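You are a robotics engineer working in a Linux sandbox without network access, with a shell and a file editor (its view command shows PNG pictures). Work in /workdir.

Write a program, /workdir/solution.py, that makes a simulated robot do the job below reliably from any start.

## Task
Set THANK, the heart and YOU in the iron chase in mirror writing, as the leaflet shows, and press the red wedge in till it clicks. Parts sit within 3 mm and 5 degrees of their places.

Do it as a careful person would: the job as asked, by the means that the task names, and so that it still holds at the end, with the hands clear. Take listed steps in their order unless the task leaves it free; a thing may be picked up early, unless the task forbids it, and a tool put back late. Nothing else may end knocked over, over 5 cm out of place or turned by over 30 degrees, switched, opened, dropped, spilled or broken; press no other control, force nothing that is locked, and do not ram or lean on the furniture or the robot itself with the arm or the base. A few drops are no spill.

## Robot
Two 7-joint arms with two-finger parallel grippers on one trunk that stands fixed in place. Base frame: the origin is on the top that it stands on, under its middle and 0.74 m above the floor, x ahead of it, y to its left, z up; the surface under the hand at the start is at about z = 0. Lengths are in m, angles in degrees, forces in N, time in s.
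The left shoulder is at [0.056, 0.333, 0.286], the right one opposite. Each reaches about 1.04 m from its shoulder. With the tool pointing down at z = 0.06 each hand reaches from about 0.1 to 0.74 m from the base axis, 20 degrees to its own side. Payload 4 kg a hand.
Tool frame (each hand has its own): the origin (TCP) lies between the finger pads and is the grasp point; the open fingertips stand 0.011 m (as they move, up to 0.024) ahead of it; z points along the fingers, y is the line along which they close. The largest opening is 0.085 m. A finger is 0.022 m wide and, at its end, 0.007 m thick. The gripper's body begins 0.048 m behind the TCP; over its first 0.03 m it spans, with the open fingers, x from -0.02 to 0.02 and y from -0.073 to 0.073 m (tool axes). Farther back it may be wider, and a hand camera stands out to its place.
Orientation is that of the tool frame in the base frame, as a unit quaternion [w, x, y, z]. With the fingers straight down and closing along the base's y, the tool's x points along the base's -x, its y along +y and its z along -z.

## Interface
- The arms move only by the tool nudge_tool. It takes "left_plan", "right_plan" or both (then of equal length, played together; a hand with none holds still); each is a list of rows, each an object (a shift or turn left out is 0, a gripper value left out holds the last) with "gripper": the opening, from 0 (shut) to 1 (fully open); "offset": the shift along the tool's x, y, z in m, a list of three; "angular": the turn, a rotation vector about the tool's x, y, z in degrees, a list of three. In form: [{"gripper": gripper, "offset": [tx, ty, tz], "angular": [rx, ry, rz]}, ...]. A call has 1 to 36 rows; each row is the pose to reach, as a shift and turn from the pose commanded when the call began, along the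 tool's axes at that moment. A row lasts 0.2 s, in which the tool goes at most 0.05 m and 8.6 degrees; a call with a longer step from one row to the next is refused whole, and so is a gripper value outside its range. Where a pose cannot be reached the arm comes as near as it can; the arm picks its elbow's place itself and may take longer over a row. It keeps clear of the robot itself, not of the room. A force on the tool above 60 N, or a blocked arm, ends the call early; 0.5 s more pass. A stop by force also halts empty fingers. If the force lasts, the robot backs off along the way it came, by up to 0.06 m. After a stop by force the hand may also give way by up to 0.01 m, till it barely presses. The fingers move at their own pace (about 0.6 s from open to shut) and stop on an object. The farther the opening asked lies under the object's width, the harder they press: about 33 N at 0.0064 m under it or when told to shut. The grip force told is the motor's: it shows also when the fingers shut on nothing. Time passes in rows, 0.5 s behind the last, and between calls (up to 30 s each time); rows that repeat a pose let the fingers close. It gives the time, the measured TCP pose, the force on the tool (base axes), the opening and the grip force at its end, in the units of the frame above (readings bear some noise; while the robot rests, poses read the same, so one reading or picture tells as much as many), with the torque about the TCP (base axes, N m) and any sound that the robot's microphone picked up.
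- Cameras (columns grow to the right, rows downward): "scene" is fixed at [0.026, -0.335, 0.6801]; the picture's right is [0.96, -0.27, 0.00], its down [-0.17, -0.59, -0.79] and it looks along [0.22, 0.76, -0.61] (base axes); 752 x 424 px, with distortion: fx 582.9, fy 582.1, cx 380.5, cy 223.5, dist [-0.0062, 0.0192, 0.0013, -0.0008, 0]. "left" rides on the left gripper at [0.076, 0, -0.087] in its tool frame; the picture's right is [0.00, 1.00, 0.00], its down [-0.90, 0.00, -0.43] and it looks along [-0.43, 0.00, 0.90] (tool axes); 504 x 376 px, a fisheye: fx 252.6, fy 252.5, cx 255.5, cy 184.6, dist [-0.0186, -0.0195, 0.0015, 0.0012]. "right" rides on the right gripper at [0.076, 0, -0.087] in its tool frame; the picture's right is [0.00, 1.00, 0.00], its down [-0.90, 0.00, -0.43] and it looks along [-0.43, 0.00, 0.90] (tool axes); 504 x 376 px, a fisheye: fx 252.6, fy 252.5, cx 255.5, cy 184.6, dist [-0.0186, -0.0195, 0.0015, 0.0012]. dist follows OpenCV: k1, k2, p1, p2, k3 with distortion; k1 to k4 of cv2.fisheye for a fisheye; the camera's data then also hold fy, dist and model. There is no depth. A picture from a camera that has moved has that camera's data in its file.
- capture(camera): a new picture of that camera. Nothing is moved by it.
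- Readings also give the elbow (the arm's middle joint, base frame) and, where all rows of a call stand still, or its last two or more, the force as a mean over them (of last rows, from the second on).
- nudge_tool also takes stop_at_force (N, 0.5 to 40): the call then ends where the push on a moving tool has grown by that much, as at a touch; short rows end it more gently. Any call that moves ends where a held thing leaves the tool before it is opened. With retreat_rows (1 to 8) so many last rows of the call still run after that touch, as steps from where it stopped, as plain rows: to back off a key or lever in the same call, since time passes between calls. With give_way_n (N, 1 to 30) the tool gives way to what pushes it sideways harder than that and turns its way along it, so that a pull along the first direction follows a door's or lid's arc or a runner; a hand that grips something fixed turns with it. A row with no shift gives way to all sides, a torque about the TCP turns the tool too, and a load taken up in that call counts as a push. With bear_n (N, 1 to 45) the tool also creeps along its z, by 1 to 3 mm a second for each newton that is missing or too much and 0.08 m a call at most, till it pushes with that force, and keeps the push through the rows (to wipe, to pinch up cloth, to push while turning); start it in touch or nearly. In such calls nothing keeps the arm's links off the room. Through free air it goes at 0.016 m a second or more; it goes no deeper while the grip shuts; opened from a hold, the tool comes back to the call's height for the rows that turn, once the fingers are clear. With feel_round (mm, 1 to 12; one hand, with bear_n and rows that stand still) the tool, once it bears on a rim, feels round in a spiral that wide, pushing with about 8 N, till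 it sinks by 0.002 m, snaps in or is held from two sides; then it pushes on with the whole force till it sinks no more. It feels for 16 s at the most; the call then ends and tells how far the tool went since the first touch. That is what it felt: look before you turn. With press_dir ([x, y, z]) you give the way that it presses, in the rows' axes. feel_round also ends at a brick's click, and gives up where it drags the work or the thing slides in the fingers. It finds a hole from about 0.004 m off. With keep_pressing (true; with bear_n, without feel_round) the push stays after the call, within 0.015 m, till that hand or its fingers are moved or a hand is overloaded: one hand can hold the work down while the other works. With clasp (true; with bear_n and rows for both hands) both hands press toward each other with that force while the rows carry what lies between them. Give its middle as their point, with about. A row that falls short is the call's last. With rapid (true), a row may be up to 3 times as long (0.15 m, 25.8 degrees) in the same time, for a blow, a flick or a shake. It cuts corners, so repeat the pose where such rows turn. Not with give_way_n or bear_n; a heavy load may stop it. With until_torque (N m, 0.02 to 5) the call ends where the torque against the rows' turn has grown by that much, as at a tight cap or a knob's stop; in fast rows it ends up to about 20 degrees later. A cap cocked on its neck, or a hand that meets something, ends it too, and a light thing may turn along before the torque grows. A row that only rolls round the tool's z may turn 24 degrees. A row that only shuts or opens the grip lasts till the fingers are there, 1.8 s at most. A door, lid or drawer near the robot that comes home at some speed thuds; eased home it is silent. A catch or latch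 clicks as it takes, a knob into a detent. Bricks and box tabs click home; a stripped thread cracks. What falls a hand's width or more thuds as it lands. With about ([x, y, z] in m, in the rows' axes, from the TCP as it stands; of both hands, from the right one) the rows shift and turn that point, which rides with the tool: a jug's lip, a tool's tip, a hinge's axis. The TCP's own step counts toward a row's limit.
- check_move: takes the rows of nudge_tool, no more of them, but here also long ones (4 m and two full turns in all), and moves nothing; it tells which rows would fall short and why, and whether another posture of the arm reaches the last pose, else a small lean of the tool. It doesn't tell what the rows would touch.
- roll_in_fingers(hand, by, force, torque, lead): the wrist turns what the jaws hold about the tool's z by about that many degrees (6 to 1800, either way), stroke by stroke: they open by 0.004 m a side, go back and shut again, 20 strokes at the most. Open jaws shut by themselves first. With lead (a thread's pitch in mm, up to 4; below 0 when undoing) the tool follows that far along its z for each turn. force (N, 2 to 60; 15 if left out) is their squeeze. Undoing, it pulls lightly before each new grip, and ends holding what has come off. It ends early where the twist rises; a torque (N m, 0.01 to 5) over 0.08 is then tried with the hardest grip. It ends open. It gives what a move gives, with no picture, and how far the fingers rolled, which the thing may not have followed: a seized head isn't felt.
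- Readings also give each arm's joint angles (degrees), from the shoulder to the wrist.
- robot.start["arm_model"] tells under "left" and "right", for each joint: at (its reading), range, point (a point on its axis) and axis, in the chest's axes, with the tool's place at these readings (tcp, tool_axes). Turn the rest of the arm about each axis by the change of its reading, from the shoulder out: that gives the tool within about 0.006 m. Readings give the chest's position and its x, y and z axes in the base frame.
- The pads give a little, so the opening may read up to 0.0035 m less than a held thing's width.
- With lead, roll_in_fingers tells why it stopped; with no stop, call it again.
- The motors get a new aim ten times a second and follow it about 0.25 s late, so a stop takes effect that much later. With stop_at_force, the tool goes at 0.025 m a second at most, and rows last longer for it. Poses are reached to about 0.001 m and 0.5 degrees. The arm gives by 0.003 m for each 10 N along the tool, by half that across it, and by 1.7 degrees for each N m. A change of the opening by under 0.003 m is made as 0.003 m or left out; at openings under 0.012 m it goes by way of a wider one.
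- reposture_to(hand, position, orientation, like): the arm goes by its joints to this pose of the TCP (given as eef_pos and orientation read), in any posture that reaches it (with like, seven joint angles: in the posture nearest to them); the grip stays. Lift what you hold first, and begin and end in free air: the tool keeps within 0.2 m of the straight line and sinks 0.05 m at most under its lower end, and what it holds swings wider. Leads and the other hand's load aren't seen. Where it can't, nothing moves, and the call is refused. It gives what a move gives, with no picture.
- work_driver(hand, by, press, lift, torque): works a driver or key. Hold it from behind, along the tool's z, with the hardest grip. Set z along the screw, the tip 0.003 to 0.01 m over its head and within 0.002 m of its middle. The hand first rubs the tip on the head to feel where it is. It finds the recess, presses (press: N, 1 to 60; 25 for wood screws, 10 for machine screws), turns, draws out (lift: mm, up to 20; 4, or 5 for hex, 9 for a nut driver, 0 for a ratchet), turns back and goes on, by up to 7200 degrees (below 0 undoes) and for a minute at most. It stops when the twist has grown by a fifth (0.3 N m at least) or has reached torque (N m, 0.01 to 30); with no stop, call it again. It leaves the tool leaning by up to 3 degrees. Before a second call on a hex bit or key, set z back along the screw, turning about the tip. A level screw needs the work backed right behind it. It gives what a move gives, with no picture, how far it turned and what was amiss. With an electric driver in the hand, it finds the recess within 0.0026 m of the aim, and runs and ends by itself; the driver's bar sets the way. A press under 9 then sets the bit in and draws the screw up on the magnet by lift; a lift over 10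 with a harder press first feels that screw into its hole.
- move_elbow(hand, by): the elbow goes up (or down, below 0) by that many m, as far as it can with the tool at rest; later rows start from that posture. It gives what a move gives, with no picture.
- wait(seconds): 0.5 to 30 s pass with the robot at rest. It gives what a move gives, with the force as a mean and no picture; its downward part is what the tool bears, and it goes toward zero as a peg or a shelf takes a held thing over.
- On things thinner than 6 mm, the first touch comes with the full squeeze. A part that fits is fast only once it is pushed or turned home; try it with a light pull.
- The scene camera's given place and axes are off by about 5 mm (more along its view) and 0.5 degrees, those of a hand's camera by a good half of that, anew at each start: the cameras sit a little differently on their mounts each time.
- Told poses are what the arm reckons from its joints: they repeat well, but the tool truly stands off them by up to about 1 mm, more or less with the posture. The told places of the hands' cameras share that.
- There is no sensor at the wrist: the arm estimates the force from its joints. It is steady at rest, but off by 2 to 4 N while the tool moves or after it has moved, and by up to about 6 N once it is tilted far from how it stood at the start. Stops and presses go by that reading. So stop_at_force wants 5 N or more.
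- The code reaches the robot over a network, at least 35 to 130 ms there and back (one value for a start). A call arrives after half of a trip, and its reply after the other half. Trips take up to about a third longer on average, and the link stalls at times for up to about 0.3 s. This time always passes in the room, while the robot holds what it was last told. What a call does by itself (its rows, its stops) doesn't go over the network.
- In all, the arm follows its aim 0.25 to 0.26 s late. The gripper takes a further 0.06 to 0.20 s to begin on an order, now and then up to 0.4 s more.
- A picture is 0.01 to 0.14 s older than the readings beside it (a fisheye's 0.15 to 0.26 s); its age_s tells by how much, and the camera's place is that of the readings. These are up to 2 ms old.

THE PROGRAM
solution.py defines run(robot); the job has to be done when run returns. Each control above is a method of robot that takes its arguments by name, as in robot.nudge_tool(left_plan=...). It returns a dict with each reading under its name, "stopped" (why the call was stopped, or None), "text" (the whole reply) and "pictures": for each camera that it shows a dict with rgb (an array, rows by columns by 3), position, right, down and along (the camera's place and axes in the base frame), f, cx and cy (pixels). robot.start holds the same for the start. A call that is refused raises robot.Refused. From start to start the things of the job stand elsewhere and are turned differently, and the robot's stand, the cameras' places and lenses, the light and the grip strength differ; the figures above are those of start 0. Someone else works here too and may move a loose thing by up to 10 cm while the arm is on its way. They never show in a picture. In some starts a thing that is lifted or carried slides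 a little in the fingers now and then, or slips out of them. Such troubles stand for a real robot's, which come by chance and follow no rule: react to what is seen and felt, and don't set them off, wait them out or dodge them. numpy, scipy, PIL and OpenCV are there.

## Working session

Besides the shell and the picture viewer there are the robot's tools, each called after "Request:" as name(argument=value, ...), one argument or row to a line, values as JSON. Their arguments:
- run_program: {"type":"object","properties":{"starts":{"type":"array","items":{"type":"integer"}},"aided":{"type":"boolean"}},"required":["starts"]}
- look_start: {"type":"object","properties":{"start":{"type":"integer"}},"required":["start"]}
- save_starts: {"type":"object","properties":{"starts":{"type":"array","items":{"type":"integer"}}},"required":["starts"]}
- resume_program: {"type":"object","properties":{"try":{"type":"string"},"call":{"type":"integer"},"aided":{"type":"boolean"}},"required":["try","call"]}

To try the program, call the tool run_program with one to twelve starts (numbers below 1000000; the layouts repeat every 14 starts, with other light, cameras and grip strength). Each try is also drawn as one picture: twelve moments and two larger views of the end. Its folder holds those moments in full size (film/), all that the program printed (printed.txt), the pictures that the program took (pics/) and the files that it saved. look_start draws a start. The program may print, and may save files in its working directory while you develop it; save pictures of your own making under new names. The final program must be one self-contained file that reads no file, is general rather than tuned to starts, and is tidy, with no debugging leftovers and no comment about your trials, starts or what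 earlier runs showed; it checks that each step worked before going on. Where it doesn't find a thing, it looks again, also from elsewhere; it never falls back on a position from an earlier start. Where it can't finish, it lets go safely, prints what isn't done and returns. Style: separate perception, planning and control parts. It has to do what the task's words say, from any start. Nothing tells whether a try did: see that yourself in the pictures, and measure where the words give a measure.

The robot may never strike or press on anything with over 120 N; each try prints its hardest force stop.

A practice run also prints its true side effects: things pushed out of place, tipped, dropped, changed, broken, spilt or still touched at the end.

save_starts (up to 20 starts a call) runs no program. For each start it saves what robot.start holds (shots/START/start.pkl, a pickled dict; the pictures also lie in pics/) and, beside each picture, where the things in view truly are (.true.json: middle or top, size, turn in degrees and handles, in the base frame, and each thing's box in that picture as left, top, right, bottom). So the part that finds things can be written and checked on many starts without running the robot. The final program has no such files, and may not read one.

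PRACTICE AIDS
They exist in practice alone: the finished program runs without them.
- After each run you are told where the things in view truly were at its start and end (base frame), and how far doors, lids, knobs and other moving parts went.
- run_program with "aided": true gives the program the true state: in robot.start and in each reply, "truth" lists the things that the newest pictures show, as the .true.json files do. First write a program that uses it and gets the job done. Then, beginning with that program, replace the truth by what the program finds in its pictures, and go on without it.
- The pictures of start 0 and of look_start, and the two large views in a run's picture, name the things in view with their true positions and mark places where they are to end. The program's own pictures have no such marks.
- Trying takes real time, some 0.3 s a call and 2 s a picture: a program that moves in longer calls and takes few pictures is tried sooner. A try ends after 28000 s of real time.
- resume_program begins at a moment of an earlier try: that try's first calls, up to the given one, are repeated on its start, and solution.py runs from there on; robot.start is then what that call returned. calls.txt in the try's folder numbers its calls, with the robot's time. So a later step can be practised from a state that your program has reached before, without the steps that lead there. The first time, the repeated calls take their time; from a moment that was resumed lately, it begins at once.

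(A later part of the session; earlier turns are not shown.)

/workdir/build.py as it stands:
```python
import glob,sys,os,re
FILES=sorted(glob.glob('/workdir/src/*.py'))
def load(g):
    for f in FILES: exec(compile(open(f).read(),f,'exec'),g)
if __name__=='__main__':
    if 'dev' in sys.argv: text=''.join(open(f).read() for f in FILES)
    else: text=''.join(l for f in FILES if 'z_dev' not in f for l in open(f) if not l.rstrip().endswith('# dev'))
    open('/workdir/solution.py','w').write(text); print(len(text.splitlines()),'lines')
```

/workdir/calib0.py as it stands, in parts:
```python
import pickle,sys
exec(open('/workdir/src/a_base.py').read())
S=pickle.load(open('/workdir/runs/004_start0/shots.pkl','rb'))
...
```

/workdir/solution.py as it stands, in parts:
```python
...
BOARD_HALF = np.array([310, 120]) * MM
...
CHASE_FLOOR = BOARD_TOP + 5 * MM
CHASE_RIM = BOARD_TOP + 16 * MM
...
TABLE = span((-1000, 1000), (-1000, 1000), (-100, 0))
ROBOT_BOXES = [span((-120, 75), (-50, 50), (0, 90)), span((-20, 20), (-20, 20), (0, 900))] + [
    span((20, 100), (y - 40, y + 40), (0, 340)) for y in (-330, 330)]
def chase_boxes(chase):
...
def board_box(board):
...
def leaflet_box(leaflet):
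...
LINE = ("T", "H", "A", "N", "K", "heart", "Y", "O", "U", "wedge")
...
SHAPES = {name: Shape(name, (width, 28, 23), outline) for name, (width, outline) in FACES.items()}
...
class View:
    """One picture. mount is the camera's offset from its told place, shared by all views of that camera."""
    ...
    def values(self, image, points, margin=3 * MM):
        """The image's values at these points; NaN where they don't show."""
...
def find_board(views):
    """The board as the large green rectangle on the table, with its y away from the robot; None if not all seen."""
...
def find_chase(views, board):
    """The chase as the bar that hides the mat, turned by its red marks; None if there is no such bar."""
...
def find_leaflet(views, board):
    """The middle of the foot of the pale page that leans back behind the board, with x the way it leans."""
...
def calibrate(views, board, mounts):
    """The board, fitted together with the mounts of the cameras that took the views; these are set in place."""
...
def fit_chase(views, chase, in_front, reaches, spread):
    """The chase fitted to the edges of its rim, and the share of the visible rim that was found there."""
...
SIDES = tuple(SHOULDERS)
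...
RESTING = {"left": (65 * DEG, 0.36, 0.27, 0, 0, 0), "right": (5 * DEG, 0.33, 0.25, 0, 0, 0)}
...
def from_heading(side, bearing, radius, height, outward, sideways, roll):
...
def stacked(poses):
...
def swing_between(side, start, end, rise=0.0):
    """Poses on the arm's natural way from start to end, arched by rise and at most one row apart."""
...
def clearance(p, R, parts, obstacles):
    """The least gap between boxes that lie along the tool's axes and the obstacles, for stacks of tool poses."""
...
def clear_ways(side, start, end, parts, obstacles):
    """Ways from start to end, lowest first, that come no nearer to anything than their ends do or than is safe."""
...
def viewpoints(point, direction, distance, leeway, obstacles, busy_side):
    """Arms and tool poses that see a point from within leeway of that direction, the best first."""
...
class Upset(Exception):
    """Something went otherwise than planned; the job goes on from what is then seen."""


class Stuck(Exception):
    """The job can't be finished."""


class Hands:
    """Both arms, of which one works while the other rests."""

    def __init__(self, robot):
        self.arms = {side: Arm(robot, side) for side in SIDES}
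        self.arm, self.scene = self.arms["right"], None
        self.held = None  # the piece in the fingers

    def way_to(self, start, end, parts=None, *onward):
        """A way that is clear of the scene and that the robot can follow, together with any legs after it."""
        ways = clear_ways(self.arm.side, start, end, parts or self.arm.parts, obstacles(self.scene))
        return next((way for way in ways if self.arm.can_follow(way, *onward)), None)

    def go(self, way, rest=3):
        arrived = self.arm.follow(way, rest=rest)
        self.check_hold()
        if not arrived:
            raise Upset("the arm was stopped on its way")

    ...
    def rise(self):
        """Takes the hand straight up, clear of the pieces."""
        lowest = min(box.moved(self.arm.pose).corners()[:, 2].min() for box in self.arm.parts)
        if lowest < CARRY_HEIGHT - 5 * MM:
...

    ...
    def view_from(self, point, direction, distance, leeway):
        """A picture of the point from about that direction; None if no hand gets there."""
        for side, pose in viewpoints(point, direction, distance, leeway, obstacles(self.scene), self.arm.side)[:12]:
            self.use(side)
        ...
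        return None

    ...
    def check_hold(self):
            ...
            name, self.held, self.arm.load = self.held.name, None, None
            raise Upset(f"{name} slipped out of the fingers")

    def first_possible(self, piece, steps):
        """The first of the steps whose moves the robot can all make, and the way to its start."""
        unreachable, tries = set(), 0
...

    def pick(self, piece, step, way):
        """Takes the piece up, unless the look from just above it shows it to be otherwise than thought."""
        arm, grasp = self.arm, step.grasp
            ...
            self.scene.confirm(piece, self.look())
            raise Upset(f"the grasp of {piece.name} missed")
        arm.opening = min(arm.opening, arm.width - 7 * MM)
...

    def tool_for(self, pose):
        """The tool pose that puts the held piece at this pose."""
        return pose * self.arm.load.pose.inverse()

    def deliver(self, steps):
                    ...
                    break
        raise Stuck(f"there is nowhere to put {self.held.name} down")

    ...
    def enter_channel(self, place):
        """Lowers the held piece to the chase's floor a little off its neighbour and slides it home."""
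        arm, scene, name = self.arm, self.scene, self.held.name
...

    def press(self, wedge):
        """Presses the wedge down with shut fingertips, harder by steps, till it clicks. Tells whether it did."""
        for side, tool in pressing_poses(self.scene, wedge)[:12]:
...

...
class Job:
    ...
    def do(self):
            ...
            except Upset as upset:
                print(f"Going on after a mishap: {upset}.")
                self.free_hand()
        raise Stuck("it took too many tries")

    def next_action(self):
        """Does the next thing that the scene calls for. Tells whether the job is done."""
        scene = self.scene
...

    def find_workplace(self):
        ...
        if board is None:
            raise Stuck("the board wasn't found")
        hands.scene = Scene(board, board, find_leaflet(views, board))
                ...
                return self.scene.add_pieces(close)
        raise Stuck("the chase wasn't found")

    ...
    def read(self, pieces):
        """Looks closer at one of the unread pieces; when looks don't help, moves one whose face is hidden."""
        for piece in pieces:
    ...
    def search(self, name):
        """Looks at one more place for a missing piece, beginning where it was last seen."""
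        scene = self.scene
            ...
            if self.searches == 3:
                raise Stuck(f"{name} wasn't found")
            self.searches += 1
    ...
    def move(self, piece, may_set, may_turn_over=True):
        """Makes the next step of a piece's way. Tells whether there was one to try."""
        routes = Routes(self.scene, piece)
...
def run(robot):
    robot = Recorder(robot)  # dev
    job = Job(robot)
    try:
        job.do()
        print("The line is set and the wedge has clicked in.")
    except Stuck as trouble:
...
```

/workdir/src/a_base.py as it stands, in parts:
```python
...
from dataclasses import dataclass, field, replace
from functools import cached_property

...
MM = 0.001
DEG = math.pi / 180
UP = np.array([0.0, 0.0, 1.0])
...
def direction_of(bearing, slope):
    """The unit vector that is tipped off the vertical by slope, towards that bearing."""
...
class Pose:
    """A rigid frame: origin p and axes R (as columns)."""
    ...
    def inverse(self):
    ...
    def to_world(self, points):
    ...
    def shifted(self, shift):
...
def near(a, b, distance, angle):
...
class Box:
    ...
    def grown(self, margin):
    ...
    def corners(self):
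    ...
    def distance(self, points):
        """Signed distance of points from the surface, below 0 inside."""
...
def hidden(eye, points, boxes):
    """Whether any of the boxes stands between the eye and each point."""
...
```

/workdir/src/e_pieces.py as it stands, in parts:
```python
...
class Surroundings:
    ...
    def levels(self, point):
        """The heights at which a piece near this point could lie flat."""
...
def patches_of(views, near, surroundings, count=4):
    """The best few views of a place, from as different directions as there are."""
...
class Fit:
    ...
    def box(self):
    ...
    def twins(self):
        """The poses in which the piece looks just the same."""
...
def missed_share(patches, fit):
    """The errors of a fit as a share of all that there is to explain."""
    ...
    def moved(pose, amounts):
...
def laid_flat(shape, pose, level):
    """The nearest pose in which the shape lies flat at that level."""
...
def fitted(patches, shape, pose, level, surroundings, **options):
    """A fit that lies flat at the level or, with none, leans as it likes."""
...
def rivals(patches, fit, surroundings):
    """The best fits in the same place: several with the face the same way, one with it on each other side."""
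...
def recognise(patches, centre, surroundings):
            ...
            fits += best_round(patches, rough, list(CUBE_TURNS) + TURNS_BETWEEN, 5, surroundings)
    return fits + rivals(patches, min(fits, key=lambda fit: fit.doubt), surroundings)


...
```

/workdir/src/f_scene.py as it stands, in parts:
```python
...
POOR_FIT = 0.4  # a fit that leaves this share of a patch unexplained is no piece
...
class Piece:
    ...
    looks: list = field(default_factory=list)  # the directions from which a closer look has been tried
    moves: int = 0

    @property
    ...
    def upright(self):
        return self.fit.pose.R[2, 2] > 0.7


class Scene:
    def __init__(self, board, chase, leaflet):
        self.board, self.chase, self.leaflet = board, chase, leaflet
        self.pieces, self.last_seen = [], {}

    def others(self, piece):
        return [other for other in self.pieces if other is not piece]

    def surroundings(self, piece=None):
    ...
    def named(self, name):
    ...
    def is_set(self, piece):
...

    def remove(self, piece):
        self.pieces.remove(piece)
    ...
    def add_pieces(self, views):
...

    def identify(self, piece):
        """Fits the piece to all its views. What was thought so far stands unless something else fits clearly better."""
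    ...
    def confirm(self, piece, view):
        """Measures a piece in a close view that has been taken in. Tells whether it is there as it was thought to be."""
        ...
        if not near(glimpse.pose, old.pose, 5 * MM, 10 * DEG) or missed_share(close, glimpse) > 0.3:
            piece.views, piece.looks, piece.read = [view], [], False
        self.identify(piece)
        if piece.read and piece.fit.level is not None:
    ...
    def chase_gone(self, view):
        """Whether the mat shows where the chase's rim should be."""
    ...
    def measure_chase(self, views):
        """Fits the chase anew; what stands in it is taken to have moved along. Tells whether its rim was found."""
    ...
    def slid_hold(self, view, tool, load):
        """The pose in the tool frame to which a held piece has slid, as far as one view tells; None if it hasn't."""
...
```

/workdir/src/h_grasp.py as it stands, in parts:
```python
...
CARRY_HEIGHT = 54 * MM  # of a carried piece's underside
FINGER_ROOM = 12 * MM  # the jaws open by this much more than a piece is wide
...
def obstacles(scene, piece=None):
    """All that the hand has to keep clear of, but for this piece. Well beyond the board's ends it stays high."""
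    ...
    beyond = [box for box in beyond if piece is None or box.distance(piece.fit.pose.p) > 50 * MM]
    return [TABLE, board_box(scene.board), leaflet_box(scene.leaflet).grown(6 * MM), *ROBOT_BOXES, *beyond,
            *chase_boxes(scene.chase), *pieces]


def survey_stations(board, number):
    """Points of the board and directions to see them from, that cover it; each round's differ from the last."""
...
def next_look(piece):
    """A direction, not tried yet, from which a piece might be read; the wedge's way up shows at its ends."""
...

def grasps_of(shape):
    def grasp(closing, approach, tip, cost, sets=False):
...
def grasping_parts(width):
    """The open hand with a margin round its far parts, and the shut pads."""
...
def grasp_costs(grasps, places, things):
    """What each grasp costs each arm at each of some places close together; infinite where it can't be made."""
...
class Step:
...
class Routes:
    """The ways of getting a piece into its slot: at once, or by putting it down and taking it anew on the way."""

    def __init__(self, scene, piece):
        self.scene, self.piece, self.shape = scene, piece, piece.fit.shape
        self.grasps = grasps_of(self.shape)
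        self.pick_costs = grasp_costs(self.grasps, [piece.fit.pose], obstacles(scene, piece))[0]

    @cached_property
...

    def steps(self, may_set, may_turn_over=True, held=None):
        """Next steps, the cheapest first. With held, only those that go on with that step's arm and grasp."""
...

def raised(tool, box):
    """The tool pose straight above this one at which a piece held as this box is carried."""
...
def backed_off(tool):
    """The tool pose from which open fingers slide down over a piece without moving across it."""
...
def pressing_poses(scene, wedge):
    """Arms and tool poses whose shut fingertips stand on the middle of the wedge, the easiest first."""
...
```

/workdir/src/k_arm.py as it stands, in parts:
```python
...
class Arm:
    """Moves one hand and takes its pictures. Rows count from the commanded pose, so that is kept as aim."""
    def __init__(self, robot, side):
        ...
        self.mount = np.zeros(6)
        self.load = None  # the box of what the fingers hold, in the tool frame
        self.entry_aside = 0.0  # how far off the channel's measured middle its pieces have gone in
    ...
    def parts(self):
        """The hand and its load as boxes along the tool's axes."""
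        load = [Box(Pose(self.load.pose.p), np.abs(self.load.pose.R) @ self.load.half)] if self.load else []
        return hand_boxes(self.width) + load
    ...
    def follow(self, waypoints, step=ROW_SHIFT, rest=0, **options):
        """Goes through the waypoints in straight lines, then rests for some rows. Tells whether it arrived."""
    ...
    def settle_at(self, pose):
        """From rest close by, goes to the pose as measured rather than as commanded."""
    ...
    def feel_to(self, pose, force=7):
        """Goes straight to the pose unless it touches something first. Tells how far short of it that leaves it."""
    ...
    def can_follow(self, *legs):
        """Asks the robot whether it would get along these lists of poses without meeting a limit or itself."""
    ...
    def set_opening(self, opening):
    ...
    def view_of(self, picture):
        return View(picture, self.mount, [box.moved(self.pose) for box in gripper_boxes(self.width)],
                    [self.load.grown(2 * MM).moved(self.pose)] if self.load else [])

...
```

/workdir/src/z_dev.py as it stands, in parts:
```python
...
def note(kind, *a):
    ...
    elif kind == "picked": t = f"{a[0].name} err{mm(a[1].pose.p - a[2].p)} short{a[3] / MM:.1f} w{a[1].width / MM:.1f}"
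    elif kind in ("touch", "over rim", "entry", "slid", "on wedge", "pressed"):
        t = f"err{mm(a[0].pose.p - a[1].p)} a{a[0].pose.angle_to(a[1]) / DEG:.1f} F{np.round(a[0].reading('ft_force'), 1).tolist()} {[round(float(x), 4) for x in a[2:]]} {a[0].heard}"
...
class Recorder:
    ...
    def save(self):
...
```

```bash
cd /workdir && cat dv.py snap.py rec.py; ls runs | tail -8; ls runs/012_start0 | head -20
```

```text
import sys,pickle,glob,json,time; sys.path.insert(0,'/workdir')
import build; build.load(globals())
from mont import mont
LOG[0]='/dev/stdout'
np.set_printoptions(suppress=True,precision=2,linewidth=200)
def rpose(r,side):
    w,x,y,z=r[side+'_orientation']; return Pose(r[side+'_eef_pos'],Rotation.from_quat((x,y,z,w)).as_matrix())
def mkview(p,cam,read,mounts):
    if cam=='scene': v=View(p,np.zeros(6))
    else:
        t=rpose(read,cam); w=read[cam+'_gripper_width']
        v=View(p,mounts[cam],[b.moved(t) for b in gripper_boxes(w)]); v.tool=t; v.width=w
    v.cam=cam; v.tag=p.get('tag',''); return v
def newmounts(): return {'left':np.zeros(6),'right':np.zeros(6)}
def startviews(s,mounts):
    S=pickle.load(open(f'/workdir/shots/{s}/start.pkl','rb'))
    return [mkview(p,c,S,mounts) for c,p in S['pictures'].items()]
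def runviews(d,mounts):
    return [mkview(p,p['cam'],p['read'],mounts) for p in pickle.load(open(f'/workdir/runs/{d}/shots.pkl','rb'))]
def truth(s):
    T={}
    for f in glob.glob(f'/workdir/shots/{s%14}/pics/*.true.json'):
        for t in json.load(open(f))['things']:
            n=t['name']; k=n.split()[1].upper() if 'letter' in n else 'heart' if 'heart' in n else n.split()[-1]
            T[k]=t
    return T
EDG=[(i,j) for i in range(8) for j in range(i) if np.abs(CORNERS[i]-CORNERS[j]).sum()==2]
def bgr(v,k=1): return cv2.resize(v.rgb[:,:,::-1],None,fx=k,fy=k,interpolation=cv2.INTER_CUBIC)
def drawbox(im,v,b,col=(0,255,255),k=1):
    c=b.corners()
    for i,j in EDG:
        P=np.linspace(c[i],c[j],12); ok=unit(P-v.pose.p)@v.pose.R[:,2]>0.2
        if ok.sum()>1: cv2.polylines(im,[np.int32(((v.project(P[ok])+0.5)*k-0.5)*8)],False,col,1,cv2.LINE_AA,3)
RUNS={int(d.split('start')[-1]):d.split('/')[-1] for d in sorted(glob.glob('/workdir/runs/009_*')+glob.glob('/workdir/runs/011_*'))}
def dataset(s):
    import os
    m=newmounts(); V=runviews(RUNS[s],m); f=f'/workdir/v/cal{s}.pkl'
    if not os.path.exists(f):
        S=V[:3]; b=find_board(S); SV=[v for v in V[3:] if v.tag[0]=='S']
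        b=calibrate(SV,b,list(m.values())); c0=find_chase(SV,b); c,ok=fit_chase(SV,c0,[],(5,4,3,2),5*MM); ok=(round(ok,2),c0.p[:2]*1e3)
        l=find_leaflet(V,b)
        pickle.dump((b.p,b.R,c.p,c.R,l.p,l.R,m),open(f,'wb')); print(s,ok,b.p[:2]*1e3,c.p[:2]*1e3,round(c.yaw/DEG,2),l.p[:2]*1e3,round(l.yaw/DEG,1),[np.r_[x[:3]*1e3,x[3:]/DEG] for x in m.values()])
    a=pickle.load(open(f,'rb'))
    for k in m: m[k][:]=a[6][k]
    return V,Pose(a[0],a[1]),Pose(a[2],a[3]),Pose(a[4],a[5])
def ev_view(d,cache={}):
    if id(d) not in cache:
        v=View.__new__(View); v.__dict__.update(d); v.told=Pose(*d['told']); v.hand=[Box(Pose(*p),h) for p,h in d['hand']]; v.load=[Box(Pose(*p),h) for p,h in d['load']]; v.tag=''
        cache[id(d)]=(d,v)
    return cache[id(d)][1]
def ev_fit(f): return Fit(SHAPES.get(f[0],PLAIN_BLOCK),Pose(*f[1]),level=f[2])
def ev_scene(e):
    s=e['scene']; sc=Scene(Pose(*s['board']),Pose(*s['chase']),Pose(*s['leaflet']))
    sc.pieces=[Piece(ev_fit(f),[ev_view(v) for v in vs],read,moves=mv) for f,read,vs,mv in s['pieces']]
    return sc
def events(run): return pickle.load(open(f'/workdir/runs/{run}/events.pkl','rb'))
def showfit(p,fit,label=''):
    P=ground_grid(Pose(p.frame.p+p.frame.R[:,2]*p.distance,p.frame.R),(PATCH_REACH,)*2,PATCH_STEP/2)
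    im=p.view.sample(p.view.rgb,p.view.project(P))[:,:,::-1].copy(); im=np.uint8(255*(im/255.)**0.55); raw=im.copy()
    o=lambda x:np.int32(((p.outline(x)/16+0.5)/OVERSAMPLING-0.5)*2*8)
    cv2.polylines(im,[cv2.convexHull(o(fit.pose.to_world(fit.shape.body)))],True,(255,255,0),1,cv2.LINE_AA,3)
    if fit.shape.face.size and fit.pose.to_local(p.frame.p)[2]>0: cv2.polylines(im,[o(fit.pose.to_world(fit.shape.face[2]))],True,(255,0,255),1,cv2.LINE_AA,3)
    e=p.errors(fit.shape,fit.pose).reshape(PATCH_SIZE,PATCH_SIZE,-1)[:,:,:3]; s=cv2.resize(np.uint8(np.clip(128+e[:,:,::-1]*200,0,255)),im.shape[:2])
    w=cv2.resize(np.uint8(np.clip(np.dstack([1-p.weight[:,0].reshape(PATCH_SIZE,-1)/p.worth,p.seen[:,0].reshape(PATCH_SIZE,-1)*0.8,p.seen[:,0].reshape(PATCH_SIZE,-1)*0.8]),0,1)*255),im.shape[:2])
    im=np.vstack([np.hstack([raw,im]),np.hstack([w,s])]); cv2.putText(im,label,(2,12),0,0.42,(0,255,255),1); return im
# replays a run with its own solution.py and stores the perception events
import sys,pickle,os,io,contextlib,numpy as np
def snap(run):
    d=f'/workdir/runs/{run}'; import types
    m=types.ModuleType('sol'); sys.modules['sol']=m; g=m.__dict__
    src=open(d+'/solution.py').read().replace('["log.txt"]','["/dev/null"]'); exec(compile(src,d+'/solution.py','exec'),g)
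    start,log=pickle.load(open(d+'/log.pkl','rb')); it=iter(log)
    class R:
        replay=True; Refused=RuntimeError
        def __getattr__(s,name):
            def call(**k):
                n,_,r=next(it); assert n==name,(n,name); return r
            return call
    r=R(); r.start=start; ev=[]
    P=lambda p:(p.p,p.R); B=lambda b:(P(b.pose),b.half)
    F=lambda f:(f.shape.name,P(f.pose),f.level)
    def VW(v): return dict(rgb=v.rgb,told=P(v.told),focal=v.focal,centre=v.centre,dist=v.dist,fisheye=v.fisheye,mount=v.mount.copy(),hand=[B(b) for b in v.hand],load=[B(b) for b in v.load])
    vws={}
    def V(v):
        if id(v) not in vws: vws[id(v)]=(v,VW(v))
        return vws[id(v)][1]
    def state(sc): return dict(board=P(sc.board),chase=P(sc.chase),leaflet=P(sc.leaflet),pieces=[(F(p.fit),p.read,[V(v) for v in p.views],p.moves) for p in sc.pieces])
    S=g['Scene']
    def wrap(name,f):
        o=getattr(S,name)
        def w(self,*a,**k):
            ev.append(dict(kind=name,t=g['CLOCK'][0],scene=state(self),**f(self,*a))); return o(self,*a,**k)
        setattr(S,name,w)
    wrap('confirm',lambda sc,p,v:dict(index=sc.pieces.index(p) if p in sc.pieces else None,fit=F(p.fit),view=V(v)))
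    wrap('take_in',lambda sc,v:dict(view=V(v)))
    wrap('measure_chase',lambda sc,vs:dict(views=[V(v) for v in vs]))
    wrap('slid_hold',lambda sc,v,tool,load:dict(view=V(v),shape=load.shape.name,tool=P(tool),hold=P(load.pose)))
    try:
        with contextlib.redirect_stdout(io.StringIO()): g['run'](r)
    except (AssertionError,StopIteration,RuntimeError) as e: print('diverged',repr(e),g['CLOCK'])
    pickle.dump(ev,open(d+'/events.pkl','wb')); print(run,len(ev))
for run in sys.argv[1:]: snap(run)
from dv import *
cv2.setNumThreads(1)
def show(patches,fit,label):
    L=[]
    for p in patches[:3]:
        P=ground_grid(Pose(p.frame.p+p.frame.R[:,2]*p.distance,p.frame.R),(PATCH_REACH,)*2,PATCH_STEP/2)
        im=p.view.sample(p.view.rgb,p.view.project(P))[:,:,::-1].copy(); im=np.uint8(255*(im/255.)**0.7)
        o=lambda x:np.int32(((p.outline(x)/16+0.5)/OVERSAMPLING-0.5)*2*8)
        cv2.polylines(im,[cv2.convexHull(o(fit.pose.to_world(fit.shape.body)))],True,(255,255,0),1,cv2.LINE_AA,3)
        if fit.shape.face.size and fit.pose.to_local(p.frame.p)[2]>0: cv2.polylines(im,[o(fit.pose.to_world(fit.shape.face[2]))],True,(255,0,255),1,cv2.LINE_AA,3)
        e=p.errors(fit.shape,fit.pose).reshape(PATCH_SIZE,-1,4)[:,:,:3]; s=cv2.resize(np.uint8(np.clip(128+e[:,:,::-1]*200,0,255)),im.shape[:2])
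        L.append(np.vstack([im,s]))
    while len(L)<3: L.append(L[0]*0)
    im=np.hstack(L); cv2.putText(im,label,(2,12),0,0.42,(0,255,255),1); return im
def same(a,b):
    if a.shape is not b.shape: return False
    ang=a.pose.angle_to(b.pose)
    if a.shape.name in SAME_TURNED_ROUND: ang=min(ang,a.pose.angle_to(b.pose*Pose.flat(0,0,math.pi)))
    return ang<40*DEG
if __name__=='__main__':
  for s in map(int,sys.argv[1:]):
    V,b,c,l=dataset(s); T=truth(s); t0=time.time(); ims=[]
    SV=[v for v in V[3:] if v.tag[0]=='S']
    spots=piece_spots(SV,Surroundings(b,c,l)); P={k:np.array(t['centre']) for k,t in T.items() if k in SHAPES}
    boxes=[Box(Pose(q),[0.012]*3) for q in spots]; out=[]
    for i,q in enumerate(spots):
        sur=Surroundings(b,c,l,boxes[:i]+boxes[i+1:])
        patches=patches_of(V[3:],Box(Pose(q),[0.017]*3),sur)
        if not patches: out.append('nopatch'); continue
        fits=sorted(recognise(patches,q,sur),key=lambda f:f.doubt); f=fits[0]; boxes[i]=f.box
        k=min(P,key=lambda k:np.linalg.norm(P[k]-q)); t=T[k]
        w=sum(p.worth**2*p.visible for p in patches)
        rival=next(g for g in fits if not same(g,fits[0]))
        tilt=math.acos(np.clip(f.pose.R[2,2],-1,1))/DEG; dy=wrap(f.pose.yaw-t['yaw']*DEG)/DEG
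        if k in SAME_TURNED_ROUND: dy=(dy+90)%180-90
        e=np.linalg.norm(f.pose.p-P[k])*1000
        bad=f.shape.name!=k or e>2.5 or abs(tilt-t['tilt'])>6 or (t['tilt']<45 and abs(dy)>5)
        lab=f"{k}>{f.shape.name} n{len(patches)} e{e:.1f} t{tilt:.0f}/{t['tilt']} y{dy:.0f} c{f.cost/w:.0f} m{missed_share(patches,f):.2f} r{rival.shape.name}{rival.doubt/fits[0].doubt:.2f}"
        out.append((k,bad,e,dy,f.cost/w,rival.doubt/fits[0].doubt,t['tilt']))
        if bad or t['tilt'] or k=='wedge' or rival.doubt/fits[0].doubt<1.25: print(s,'BAD' if bad else 'low',lab)
        ims.append(show(patches,f,lab))
    g=[o for o in out if o!='nopatch' and not o[1] and o[6]==0]
    print(s,'good upright',len(g),'e',np.max([o[2] for o in g]).round(1),'yaw',np.max([abs(o[3]) for o in g]).round(1),'cost',np.round([np.median([o[4] for o in g]),np.max([o[4] for o in g])]),'ratio',np.sort([o[5] for o in g])[:4],round(time.time()-t0))
    mont(ims,f'v/rec{s}.png',4)
011_start22
011_start23
011_start24
011_start25
011_start26
011_start27
012_start0
012_start11
calls.txt
events.pkl
film
film.png
log.pkl
pics
printed.txt
solution.py
```

```bash
cd /workdir && python3 - <<'EOF'
import re
def sub(f,a,b,n=1):
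    s=open(f).read(); assert s.count(a)>=1,(f,a); open(f,'w').write(s.replace(a,b) if n==0 else s.replace(a,b,n))
k='src/k_arm.py'
sub(k,'self.load = None  # the box of what the fingers hold, in the tool frame','self.load = None  # the fit of what the fingers hold, in the tool frame')
sub(k,'np.abs(self.load.pose.R) @ self.load.half)]','np.abs(self.load.pose.R) @ self.load.shape.half)]')
sub(k,'[self.load.grown(2 * MM).moved(self.pose)]','[self.load.box.grown(2 * MM).moved(self.pose)]')
e='src/e_pieces.py'
sub(e,'''    return fits + rivals(patches, min(fits, key=lambda fit: fit.doubt), surroundings)
''','''    best = min(fits, key=lambda fit: fit.doubt)
    fits += [fitted(patches, best.shape, best.pose, level, surroundings)
             for level in surroundings.levels(best.pose.p) if level != best.level]
    return fits + rivals(patches, min(fits, key=lambda fit: fit.doubt), surroundings)
''')
f='src/f_scene.py'
sub(f,'''    moves: int = 0
''','''    moves: int = 0  # how often it has been put down
    slides: int = 0  # how often it has slid in the fingers
    misses: int = 0  # how often in a row it couldn't be taken up
''')
sub(f,'''        return self.fit.pose.R[2, 2] > 0.7

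''','''        return self.fit.pose.R[2, 2] > 0.7

    @property
    def spare(self):
        return self.read and self.name not in LINE

    def doubt(self, views):
        """Has the piece read anew, starting from these views."""
        self.views, self.looks, self.read = list(views), [], False

''')
sub(f,'''    def __init__(self, board, chase, leaflet):
        self.board, self.chase, self.leaflet = board, chase, leaflet
''','''    def __init__(self, board, leaflet, chase=None):
        self.board, self.leaflet, self.chase = board, leaflet, chase  # there is no chase till a survey has found it
''')
sub(f,'''    def remove(self, piece):''','''    def still_to_set(self):
        return [name for name in LINE if not self.is_set(self.named(name))]

    def remove(self, piece):''')
sub(f,'''            piece.views, piece.looks, piece.read = [view], [], False
''','''            piece.doubt([view])
''')
sub(f,'''    def identify(self, piece):''','''    def try_slot(self, name, view):
        """Adds the piece if the view shows it in its slot, where it doesn't stand out from what is next to it."""
        piece = Piece(Fit(SHAPES[name], self.slot(name), level=CHASE_FLOOR), [view])
        patches = patches_of([view], piece.fit.box.grown(3 * MM), self.surroundings())
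        free = all(np.linalg.norm(other.fit.pose.p - piece.fit.pose.p) > 14 * MM for other in self.pieces)
        note("try_slot", name, patches and round(missed_share(patches, piece.fit), 2))  # dev
        if free and patches and missed_share(patches, piece.fit) < POOR_FIT:
            self.pieces.append(piece)
            self.identify(piece)

    def identify(self, piece):''')
h='src/h_grasp.py'
sub(h,'''    return [TABLE, board_box(scene.board), leaflet_box(scene.leaflet).grown(6 * MM), *ROBOT_BOXES, *beyond,
            *chase_boxes(scene.chase), *pieces]
''','''    work = chase_boxes(scene.chase) + pieces if scene.chase else [Box(scene.board, (*(BOARD_HALF + 40 * MM), 44 * MM))]
    return [TABLE, board_box(scene.board), leaflet_box(scene.leaflet).grown(6 * MM), *ROBOT_BOXES, *beyond, *work]
''')
sub(h,'''def raised(tool, box):''','''def in_the_way(scene, piece):
    """The pieces that lie in the piece's slot or where the fingers have to be to set it."""
    slot, earlier = Box(scene.slot(piece.name), piece.fit.shape.half), LINE[:LINE.index(piece.name)]
    return [other for other in scene.others(piece) if not (other.name in earlier and scene.is_set(other))
            and slot.distance(other.fit.pose.to_world(other.fit.shape.skin)).min() < 16 * MM]


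def crowding(scene, piece):
    """The loose pieces that may keep the fingers from a piece, the nearest first."""
    gaps = {other: np.linalg.norm(other.fit.pose.p - piece.fit.pose.p) for other in scene.others(piece)}
    return sorted((other for other in gaps if gaps[other] < 55 * MM and not scene.is_set(other)), key=gaps.get)


def raised(tool, box):''')
sub('dv.py',"sc=Scene(Pose(*s['board']),Pose(*s['chase']),Pose(*s['leaflet']))","sc=Scene(Pose(*s['board']),Pose(*s['leaflet']),Pose(*s['chase']))")
EOF
cat > src/m_job.py <<'EOF'


# ======================================================================================================
# Control: handling the pieces
# ======================================================================================================

ENTRY_GAP = 2.5 * MM  # a letter goes down this far from its neighbour and is then slid up to it
ENTRY_TRIES = np.array([0, 1, -1, 2, -2, 3, -3]) * 0.7 * MM  # sideways, while it lands on the rim
CHANNEL_DEPTH = CHASE_RIM - CHASE_FLOOR
PRESSES = (20, 30, 38, 45)


class Upset(Exception):
    """Something went otherwise than planned; the job goes on from what is then seen."""


class Stuck(Exception):
    """The job can't be finished."""


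class Hands:
    """Both arms, of which one works while the other rests."""

    def __init__(self, robot):
        self.arms = {side: Arm(robot, side) for side in SIDES}
        self.arm, self.scene = self.arms["right"], None
        self.held, self.step = None, None  # the piece in the fingers, and the step with which it was taken up

    def way_to(self, end, *onward):
        """A way that is clear of the scene and that the robot can follow, together with any legs after it."""
        ways = clear_ways(self.arm.side, self.arm.aim, end, self.arm.parts, obstacles(self.scene))
        return next((way for way in ways if self.arm.can_follow(way, *onward)), None)

    def go(self, way, rest=3):
        arrived = self.arm.follow(way, rest=rest)
        self.check_hold()
        if not arrived:
            raise Upset("the arm was stopped on its way")

    def travel(self, pose):
        way = self.way_to(pose)
        if way:
            self.go(way)
        return bool(way)

    def rise(self):
        """Takes the hand straight up, clear of the pieces."""
        lowest = min(box.moved(self.arm.pose).corners()[:, 2].min() for box in self.arm.parts)
        if lowest < CARRY_HEIGHT - 5 * MM:
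            self.arm.follow([self.arm.aim.shifted(UP * (CARRY_HEIGHT - lowest))], step=15 * MM)

    def park(self):
        resting = from_heading(self.arm.side, *RESTING[self.arm.side])
        if not near(self.arm.aim, resting, 10 * MM, 5 * DEG) and not self.travel(resting):
            self.arm.follow([self.arm.aim.shifted(UP * 0.1)])
            self.travel(resting)

    def use(self, side):
        if side != self.arm.side:
            self.park()
            self.arm = self.arms[side]
        return self.arm

    def view_from(self, point, direction, distance, leeway):
        """A picture of the point from about that direction; None if no hand gets there."""
        options = viewpoints(point, direction, distance, leeway, obstacles(self.scene), self.arm.side)
        for side, pose in [option for option in options if option[0] == self.arm.side or not self.held][:12]:
            self.use(side)
            if self.travel(pose):
                return self.arm.look()
        return None

    def take_in(self, view):
        if self.scene.chase_gone(view):
            self.lose_chase()
        self.scene.take_in(view)
        return view

    def look(self):
        return self.take_in(self.arm.look())

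    def lose_chase(self):
        self.scene.chase = None
        raise Upset("the chase isn't where it was")

    def check_hold(self):
        if self.held and self.arm.width < self.arm.opening + 3 * MM:
            self.scene.last_seen[self.held.name] = np.r_[self.arm.pose.to_world(self.arm.load.pose.p)[:2], 20 * MM]
            name, self.held, self.arm.load = self.held.name, None, None
            raise Upset(f"{name} slipped out of the fingers")

    def first_possible(self, piece, steps):
        """The first of the steps whose moves the robot can all make, and the way to its start."""
        unreachable = set()
        for step in itertools.islice((step for step in steps if (step.side, step.grasp) not in unreachable), 60):
            arm = self.use(step.side)
            arm.set_opening(step.grasp.width + FINGER_ROOM)
            tool, down = piece.fit.pose * step.grasp.tool, step.place.pose * step.grasp.tool
            way = self.way_to(backed_off(tool), [tool])
            carry = swing_between(step.side, raised(tool, piece.fit.box), raised(down, step.place.box))
            if not way:
                unreachable.add((step.side, step.grasp))
            elif arm.can_follow(way + [tool], carry + [down]):
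                return step, way
        return None, None

    def pick(self, piece, step, way):
        """Takes the piece up, unless the look from just above it shows it to be otherwise than thought."""
        arm, scene, grasp, was_set = self.arm, self.scene, step.grasp, self.scene.is_set(piece)
        self.go(way)
        if not scene.confirm(piece, self.look()) or scene.is_set(piece) != was_set:
            return False
        tool = piece.fit.pose * grasp.tool
        if clearance(*stacked([tool]), grasping_parts(grasp.width), obstacles(scene, piece))[0] < -1.5 * MM:
            return False
        arm.settle_at(backed_off(tool))
        short = arm.feel_to(tool)
        if short > 2.5 * MM:
            short = arm.feel_to(tool, 10)
        if short < 2.5 * MM:
            arm.settle_at(tool)
            arm.set_opening(grasp.width - 10 * MM)
        note("picked", piece, arm, tool, short)  # dev
        if abs(arm.width - grasp.width) > (2.5 * MM if piece.read else 6 * MM):
            arm.set_opening(grasp.width + FINGER_ROOM)
            arm.follow([backed_off(tool)], step=15 * MM, rest=3)
            piece.doubt([])
            piece.misses += 1
            scene.confirm(piece, self.look())
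            raise Upset(f"the grasp of {piece.name} missed")
        arm.opening = min(arm.opening, arm.width - 7 * MM)
        scene.remove(piece)
        self.held, self.step, arm.load = piece, step, Fit(piece.fit.shape, grasp.tool.inverse())
        self.go([tool.shifted(UP * 10 * MM), raised(tool, piece.fit.box)], rest=0)
        return True

    def tool_for(self, pose):
        """The tool pose that puts the held piece at this pose."""
        return pose * self.arm.load.pose.inverse()

    def deliver(self, places):
        """Puts the held piece down at the first of the places where that works."""
        for place in itertools.islice(filter(self.room_at, places), 25):
            if self.travel(raised(self.tool_for(place.pose), place.box)) and self.lower(place):
                return
        raise Stuck(f"there is nowhere to put {self.held.name} down")

    def room_at(self, place):
        tool, things = self.tool_for(place.pose), obstacles(self.scene)
        free = place.level == CHASE_FLOOR or all(
            other.fit.box.distance(place.pose.p) > 22 * MM for other in self.scene.pieces)
        return free and clearance(*stacked([tool]), grasping_parts(self.step.grasp.width), things)[0] > -1.2 * MM

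    def lower(self, place):
        """From above the place, checks the hold and the place, sets the piece down there and lets go.
        A piece that has slid in the fingers isn't set in the chase before it has been taken anew."""
        arm, scene, piece, in_chase = self.arm, self.scene, self.held, place.level == CHASE_FLOOR
        view = self.look()
        slid = scene.slid_hold(view, arm.pose, arm.load)
        if slid:
            arm.load.pose = slid
            piece.slides += 1
            if in_chase and piece.slides < 3:
                return False
        if in_chase:
            if not scene.measure_chase([view]):
                self.lose_chase()
            slots = Fit(place.shape, scene.slot(piece.name)).twins()
            place = replace(place, pose=min(slots, key=place.pose.angle_to))
        if not self.room_at(place):
            return False
        if not (self.enter_channel(place) if in_chase else self.touch_down(place)):
            self.rise()
            self.check_hold()
            return False
        piece.fit = replace(place, pose=laid_flat(place.shape, arm.pose * arm.load.pose, place.level))
        piece.views, piece.looks, piece.misses, piece.moves = [], [], 0, piece.moves + 1
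        scene.pieces.append(piece)
        self.let_go()
        scene.confirm(piece, self.look())
        return True

    def let_go(self):
        arm = self.arm
        self.held = arm.load = None
        arm.set_opening(self.step.grasp.width + FINGER_ROOM)
        away = backed_off(arm.aim)
        arm.follow([arm.aim.shifted((away.p - arm.aim.p) / 3)], step=8 * MM)
        arm.follow([away], rest=3)

    def touch_down(self, place):
        """Lowers the held piece till it touches the mat; how high an unread or slid one stands isn't known exactly."""
        tool, exact = self.tool_for(place.pose), self.held.read and not self.held.slides
        self.arm.settle_at(raised(tool, place.box))
        for force in (6, 10):
            self.arm.feel_to(tool.shifted(-UP * (1 if exact else 3) * MM), force)
            self.check_hold()
            note("touch", self.arm, tool)  # dev
            if self.arm.pose.p[2] < tool.p[2] + 8 * MM:
                return True
        return False

    def enter_channel(self, place):
        """Lowers the held piece to the chase's floor a little off its neighbour and slides it home."""
        arm, scene, name = self.arm, self.scene, self.held.name
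        home, (along, across) = self.tool_for(place.pose), scene.chase.R.T[:2]
        gap = 0 if name == LINE[-1] else ENTRY_GAP
        for aside in arm.entry_aside + ENTRY_TRIES:
            entry = home.shifted(across * aside - along * gap)
            over_rim = entry.shifted(UP * (CHANNEL_DEPTH + 2.5 * MM))
            arm.settle_at(Pose((*entry.p[:2], max(arm.pose.p[2], over_rim.p[2])), entry.R))
            if arm.pose.p[2] < over_rim.p[2] + MM or arm.feel_to(over_rim) < 2 * MM:
                arm.settle_at(over_rim)
                note("over rim", arm, over_rim)  # dev
                arm.feel_to(entry, 6)
            self.check_hold()
            note("entry", arm, entry, aside, gap)  # dev
            if 3 * MM < arm.pose.p[2] - entry.p[2] < 8 * MM:
                arm.feel_to(entry, 12)
                self.check_hold()
            height = arm.pose.p[2] - entry.p[2]
            if height < 6.5 * MM:
                arm.entry_aside = np.clip((arm.entry_aside + aside) / 2, -MM, MM)
                if gap:
                    arm.follow([arm.aim.shifted(along * ((home.p - arm.pose.p) @ along))], step=1.5 * MM, rest=1)
                    note("slid", arm, home)  # dev
                return True
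            if gap and height > CHANNEL_DEPTH + 6 * MM:
                gap += 2.5 * MM
            arm.follow([arm.aim.shifted(UP * 3.5 * MM)], rest=1)
        return False

    def press(self, wedge):
        """Presses the wedge down with shut fingertips, harder by steps, till it clicks."""
        for side, tool in pressing_poses(self.scene, wedge)[:12]:
            arm = self.use(side)
            arm.set_opening(0)
            above = tool.shifted(UP * 25 * MM)
            way = self.way_to(above, [tool])
            if way:
                break
        else:
            raise Stuck("the wedge can't be reached to press it")
        self.go(way)
        self.look()
        arm.settle_at(above)
        for force in (7, 10):
            if arm.pose.p[2] > tool.p[2] + 3 * MM:
                arm.feel_to(tool, force)
        note("on wedge", arm, tool)  # dev
        for force in PRESSES:
            if self.clicked or not -6 * MM < arm.pose.p[2] - tool.p[2] < 8 * MM:
                break
            arm.follow([arm.aim], rest=7, bear_n=force, press_dir=(-UP @ arm.aim.R).tolist())
            note("pressed", arm, tool, force)  # dev
            arm.aim = arm.pose
        arm.follow([arm.aim.shifted(UP * 70 * MM)], step=12 * MM, rest=2)
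        arm.aim = arm.pose

    @property
    def clicked(self):
        return any(word in arm.heard for arm in self.arms.values() for word in ("snap", "click"))

    def withdraw(self):
        """Leaves the hands empty and clear of the work; what is still held is lowered till it rests."""
        arm = self.arm
        if self.held:
            arm.feel_to(arm.pose.shifted(-UP * arm.load.box.moved(arm.pose).corners()[:, 2].min()))
            self.let_go()
        self.rise()
        if self.scene:
            self.park()


# ======================================================================================================
# Control: the job
# ======================================================================================================

MOST_ACTIONS = 150


class Job:
    def __init__(self, robot):
        self.robot, self.hands = robot, Hands(robot)
        self.overviews = []
        self.surveys = self.searches = self.presses = 0
        self.stations = []  # those not yet visited in the present search
        self.proofread = False

    @property
    def scene(self):
        return self.hands.scene

    def do(self):
        for _ in range(MOST_ACTIONS):
            try:
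                if self.next_action():
                    return
            except Upset as upset:
                print(f"Going on after a mishap: {upset}.")
                self.hands.rise()
        raise Stuck("it took too many tries")

    def next_action(self):
        """Does the next thing that the scene calls for. Tells whether the job is done."""
        scene, hands = self.scene, self.hands
        if scene is None:
            self.find_workplace()
        elif scene.chase is None:
            self.survey()
        elif hands.held:
            hands.deliver(Routes(scene, hands.held).stages_for(hands.step))
        elif scene.still_to_set():
            self.work_on(scene.still_to_set()[0])
        else:
            return self.lock()
        return False

    def work_on(self, name):
        scene, last = self.scene, name == LINE[-1]
        piece, unread = scene.named(name), [piece for piece in scene.pieces if not piece.read]
        note("action", self, name)  # dev
        self.proofread = self.proofread and last
        if last and not self.proofread:
            self.inspect_line()
            self.proofread = True
        elif piece:
            self.searches, self.stations = 0, []
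            self.bring(piece)
        elif unread:
            self.read(sorted(unread, key=lambda piece: piece.name != name))
        else:
            self.search(name)

    def find_workplace(self):
        """Finds the board and the leaflet, in the first pictures or else in more from high up."""
        hands, views = self.hands, self.overviews
        views += [hands.arms[camera].view_of(picture) if camera in SIDES else View(picture, np.zeros(6))
                  for camera, picture in self.robot.start.get("pictures", {}).items()]
        board, more = find_board(views) if views else None, self.views_from_above()
        while board is None:
            views.append(next(more, None))
            if views[-1] is None:
                raise Stuck("the board wasn't found")
            board = find_board(views)
        hands.scene = Scene(board, find_leaflet(views, board))
        for side in SIDES:
            hands.use(side)

    def views_from_above(self):
        yield View(self.robot.capture(camera="scene")["pictures"]["scene"], np.zeros(6))
        for side, bearings in (("left", (30, -20, 65)), ("right", (60, 30, -30, 5))):
            arm = self.hands.arms[side]
            for bearing in bearings:
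                way = swing_between(side, arm.aim, from_heading(side, bearing * DEG, 0.33, 0.36, 0, 0, 0))
                if arm.can_follow(way) and arm.follow(way, rest=3):
                    yield arm.look()

    def survey(self):
        """Goes over the board, measures the cameras' mounts against the mat and finds the chase and the pieces."""
        hands, rough = self.hands, self.scene.board
        if self.surveys == 8:
            raise Stuck("the chase wasn't found")
        stations = survey_stations(rough, self.surveys)
        self.surveys += 1
        views = list(filter(None, (hands.view_from(*station, 0.21, 50 * DEG) for station in stations)))
        board = views and calibrate(views, rough, [arm.mount for arm in hands.arms.values()])
        chase = board and find_chase(views, board)
        if chase:
            chase, _ = fit_chase(views, chase, [], (5, 4, 3, 2), 5 * MM)
            hands.scene = Scene(board, find_leaflet(self.overviews + views, board), chase)
            hands.scene.add_pieces(views)

    def look_at(self, point, direction, distance, leeway):
        view = self.hands.view_from(point, direction, distance, leeway)
        return view and self.hands.take_in(view)

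    def read(self, pieces):
        """Looks closer at one of the unread pieces; when looks don't help, moves one whose face is hidden."""
        for piece in pieces:
            direction = next_look(piece)
            if direction is not None:
                piece.looks.append(direction)
                view = self.look_at(piece.fit.pose.p, direction, 0.155, 32 * DEG)
                if view:
                    self.scene.confirm(piece, view)
                return
        for piece in pieces:
            if piece.upright and self.scene.named(piece.name) is None:
                piece.read = True
                return
        if not any(self.move(piece, may_set=False, may_turn_over=piece.moves > 0)
                   for piece in pieces if not piece.upright):
            self.scene.remove(pieces[0])

    def search(self, name):
        """Looks at one more place for a missing piece, beginning where it was last seen."""
        scene = self.scene
        if not self.stations:
            if self.searches == 3:
                raise Stuck(f"{name} wasn't found")
            self.searches += 1
            last = scene.last_seen.get(name, scene.board.p)
            stations = sorted(survey_stations(scene.board, self.searches), key=lambda s: np.linalg.norm(s[0] - last))
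            self.stations = [(last, direction_of(bearing * DEG, 15 * DEG)) for bearing in (60, -60)] + stations
        self.look_at(*self.stations.pop(0), 0.21 + 0.02 * self.searches, 50 * DEG)
        if not self.stations and scene.named(name) is None:
            view = self.look_at(scene.slot(name).p, direction_of(scene.chase.yaw, 40 * DEG), 0.17, 45 * DEG)
            if view:
                scene.try_slot(name, view)

    def bring(self, piece):
        """Moves a piece on towards its slot, after clearing away what lies there or keeps the fingers from it."""
        scene = self.scene
        if piece.moves > 9 or piece.misses > 7:
            raise Stuck(f"{piece.name} can't be {'taken up' if piece.misses else 'set'}")
        if self.clear_away(in_the_way(scene, piece)) or self.move(piece, may_set=piece.fit.level is not None):
            return
        piece.misses += 1
        if piece.misses == 1 or not self.clear_away(crowding(scene, piece)):
            piece.doubt(piece.views[-1:])

    def clear_away(self, pieces):
        """Moves one of these pieces aside; spare letters stay where they are. Tells whether there was one to try."""
        return any(self.move(piece, may_set=False) for piece in pieces if not piece.spare)

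    def move(self, piece, may_set, may_turn_over=True):
        """Makes the next step of a piece's way. Tells whether there was one to try."""
        hands, routes = self.hands, Routes(self.scene, piece, may_turn_over)
        step, way = hands.first_possible(piece, routes.steps(may_set))
        note("step", piece, step)  # dev
        if step and hands.pick(piece, step, way):
            for arm in hands.arms.values():
                arm.heard = ""
            hands.deliver(itertools.chain([step.place], routes.stages_for(step)))
        return step is not None

    def lock(self):
        """Presses the wedge in and looks the line over. Tells whether it has clicked and all is in its place."""
        if not self.hands.clicked:
            if self.presses == 4:
                raise Stuck("the wedge doesn't click")
            self.presses += 1
            self.hands.press(self.scene.named(LINE[-1]))
        self.inspect_line()
        return self.hands.clicked and not self.scene.still_to_set()

    def inspect_line(self):
        """Reads and measures all that stands in the chase anew."""
        scene, direction = self.scene, direction_of(self.scene.chase.yaw + 150 * DEG, 10 * DEG)
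        views = list(filter(None, (self.look_at(scene.chase.to_world((x * MM, 0, 30 * MM)), direction, 0.17, 45 * DEG)
                                   for x in (70, 0, -70))))
        if views:
            scene.measure_chase(views)
            for piece in [piece for piece in scene.pieces if piece.fit.level == CHASE_FLOOR]:
                if piece in scene.pieces:
                    piece.views = list(views)
                    scene.identify(piece)
        note("line", scene)  # dev

    def undone(self):
        missing = self.scene.still_to_set() if self.scene and self.scene.chase else LINE
        return [f"{name} isn't set" for name in missing] + ["the wedge hasn't clicked"] * (not self.hands.clicked)


def run(robot):
    robot = Recorder(robot)  # dev
    job = Job(robot)
    try:
        job.do()
        print("The line is set and the wedge has clicked in.")
    except (Stuck, robot.Refused) as trouble:
        print(f"Stopped because {trouble}. Not done: {', '.join(job.undone()) or 'the last check'}.")
    try:
        job.hands.withdraw()
    except (Upset, robot.Refused) as trouble:
        print(f"The hand didn't get back to its resting place: {trouble}.")
EOF
python3 - <<'EOF'
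def sub(f,a,b,n=1):
    s=open(f).read(); assert s.count(a)>=1,(f,a); open(f,'w').write(s.replace(a,b) if n==0 else s.replace(a,b,n))
h='/workdir/src/h_grasp.py'
s=open(h).read()
i=s.index('    def steps(self, may_set'); j=s.index('def in_the_way')
s=s[:i]+'''    def cheapest_first(self, places, costs):
        for index in np.argsort(costs, axis=None)[:np.isfinite(costs).sum()]:
            place, *rest = np.unravel_index(index, costs.shape)
            if self.may_turn_over or places[place].pose.R[2] @ self.piece.fit.pose.R[2] > 0.7:
                yield places[place], *rest

    def steps(self, may_set):
        """The next steps that there are, those into the slot first."""
        picking = grasp_costs(self.grasps, [self.piece.fit.pose], obstacles(self.scene, self.piece))[0]
        for kind in ("slots", "stages")[0 if may_set else 1:]:
            places, costs = getattr(self, kind)
            for place, grasp, side in self.cheapest_first(places, costs + picking):
                yield Step(SIDES[side], self.grasps[grasp], place)

    def stages_for(self, step):
        """Free places at which the piece can be put down, once it is held as that step has it."""
        places, costs = self.stages
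        for place, in self.cheapest_first(places, costs[:, self.grasps.index(step.grasp), SIDES.index(step.side)]):
            yield place


'''+s[j:]
s=s.replace('''    def __init__(self, scene, piece):
        self.scene, self.piece, self.shape = scene, piece, piece.fit.shape
        self.grasps = grasps_of(self.shape)
        self.pick_costs = grasp_costs(self.grasps, [piece.fit.pose], obstacles(scene, piece))[0]
''','''    def __init__(self, scene, piece, may_turn_over=True):
        self.scene, self.piece, self.may_turn_over = scene, piece, may_turn_over
        self.shape, self.grasps = piece.fit.shape, grasps_of(piece.fit.shape)
''')
s=s.replace('def grasps_of(shape):','@lru_cache(maxsize=None)\ndef grasps_of(shape):')
open(h,'w').write(s)
sub('/workdir/src/a_base.py','from functools import cached_property','from functools import cached_property, lru_cache')
z='/workdir/src/z_dev.py'
s=open(z).read()
s+='''_run = run
def run(robot):
    r = Recorder(robot)
    try: _run(r)
    finally: r.save()
'''
open(z,'w').write(s)
sub('/workdir/src/m_job.py','    robot = Recorder(robot)  # dev\n','')
EOF
python3 build.py dev && python3 -c "import solution" && tail -30 runs/012_start0/printed.txt | head -40; python3 -m pyflakes solution.py 2>&1 | head
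```

```text
2009 lines
165 step: A[201.0, 305.0, 20.0] up[0.0, 0.0, 1.0] y111 L9 right w23 tilt 0>0 to A[187.0, 315.0, 20.0] up[0.0, 0.0, 1.0] y180 L9
168 confirm: A d[-0.9, 0.1, 0.0] r[0.0, 0.0, 0.5] miss0.07 vis0.96
168 identify: A[201.0, 305.0, 20.0] up[0.0, 0.0, 1.0] y112 L9 n4 miss0.07 rival Y 1.89
175 picked: A err[0.5, 0.3, 0.2] short0.5 w23.1
179 hold: A d[-0.0, 1.4, -0.6] r[-1.1, -0.0, 0.0] cost 22/35/328
183 touch: err[-0.1, 0.4, 0.2] a0.2 F[-0.2, -0.1, 1.1] [] 
187 confirm: A d[-0.8, 0.7, 0.0] r[-0.0, -0.0, 0.4] miss0.06 vis0.96
187 identify: A[187.0, 315.0, 20.0] up[0.0, 0.0, 1.0] y-180 L9 n1 miss0.06 rival Y 2.80
187 action: --- A pieces hw?OYUSEKNTHA
188 step: A[187.0, 315.0, 20.0] up[-0.0, -0.0, 1.0] y-180 L9 right w28 tilt 6>6 to A[257.0, 245.0, 26.0] up[0.0, 0.0, 1.0] y-90 L14
192 confirm: A d[0.2, -0.3, -0.0] r[-0.0, -0.0, 0.4] miss0.09 vis0.95
192 identify: A[187.0, 315.0, 20.0] up[0.0, 0.0, 1.0] y-180 L9 n2 miss0.08 rival Y 2.25
198 picked: A err[0.0, 0.0, -0.0] short0.6 w27.9
203 hold: A d[10.2, -0.0, -15.2] r[-0.0, 8.3, 0.0] cost 49/132/57
203 chase: d[0.0, 0.4, 0.0] r[0.0, 0.0, 0.0] share0.85
207 over rim: err[-0.1, 0.0, -0.1] a0.4 F[1.1, 0.8, -0.1] [] 
208 entry: err[-0.2, -0.3, -0.2] a0.4 F[0.0, 0.5, -0.9] [np.float64(0.0), 0.0025] 
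209 slid: err[-0.1, 0.1, 0.4] a0.4 F[-0.1, 0.4, -0.2] [] 
212 identify: A[257.0, 258.0, 26.0] up[0.0, 0.0, 1.0] y-89 L14 n1 miss1.10 rival Y 1.36
212 confirm: A d[-1.7, -0.3, -0.0] r[-0.0, 0.0, 0.4] miss0.63 vis0.90
212 identify: U[258.0, 250.0, 26.0] up[0.0, 0.0, 1.0] y-78 L14 n1 miss0.31 rival H 1.02
212 action: --- A pieces hw?OYUSEKNTHU?
221 confirm: wedge d[0.6, -1.0, -0.1] r[-0.3, -0.4, 1.7] miss0.04 vis0.99
221 identify: wedge[142.0, 136.0, 15.0] up[-0.2, -0.3, 0.9] y114 LNone n4 miss0.04 rival wedge 1.54
221 action: --- A pieces hwOYUSEKNTHU?
234 confirm: U d[-0.0, -0.6, 0.0] r[0.0, 0.0, -19.7] miss0.44 vis0.74
234 identify: A[256.0, 256.0, 30.0] up[-0.0, -0.3, 0.9] y-85 LNone n1 miss0.16 rival Y 1.29
234 action: --- A pieces hwOYUSEKNTHA
234 step: A[256.0, 256.0, 30.0] up[-0.0, -0.3, 0.9] y-85 LNone none
Not finished: A can't be reached.
python3.13: No module named pyflakes
```

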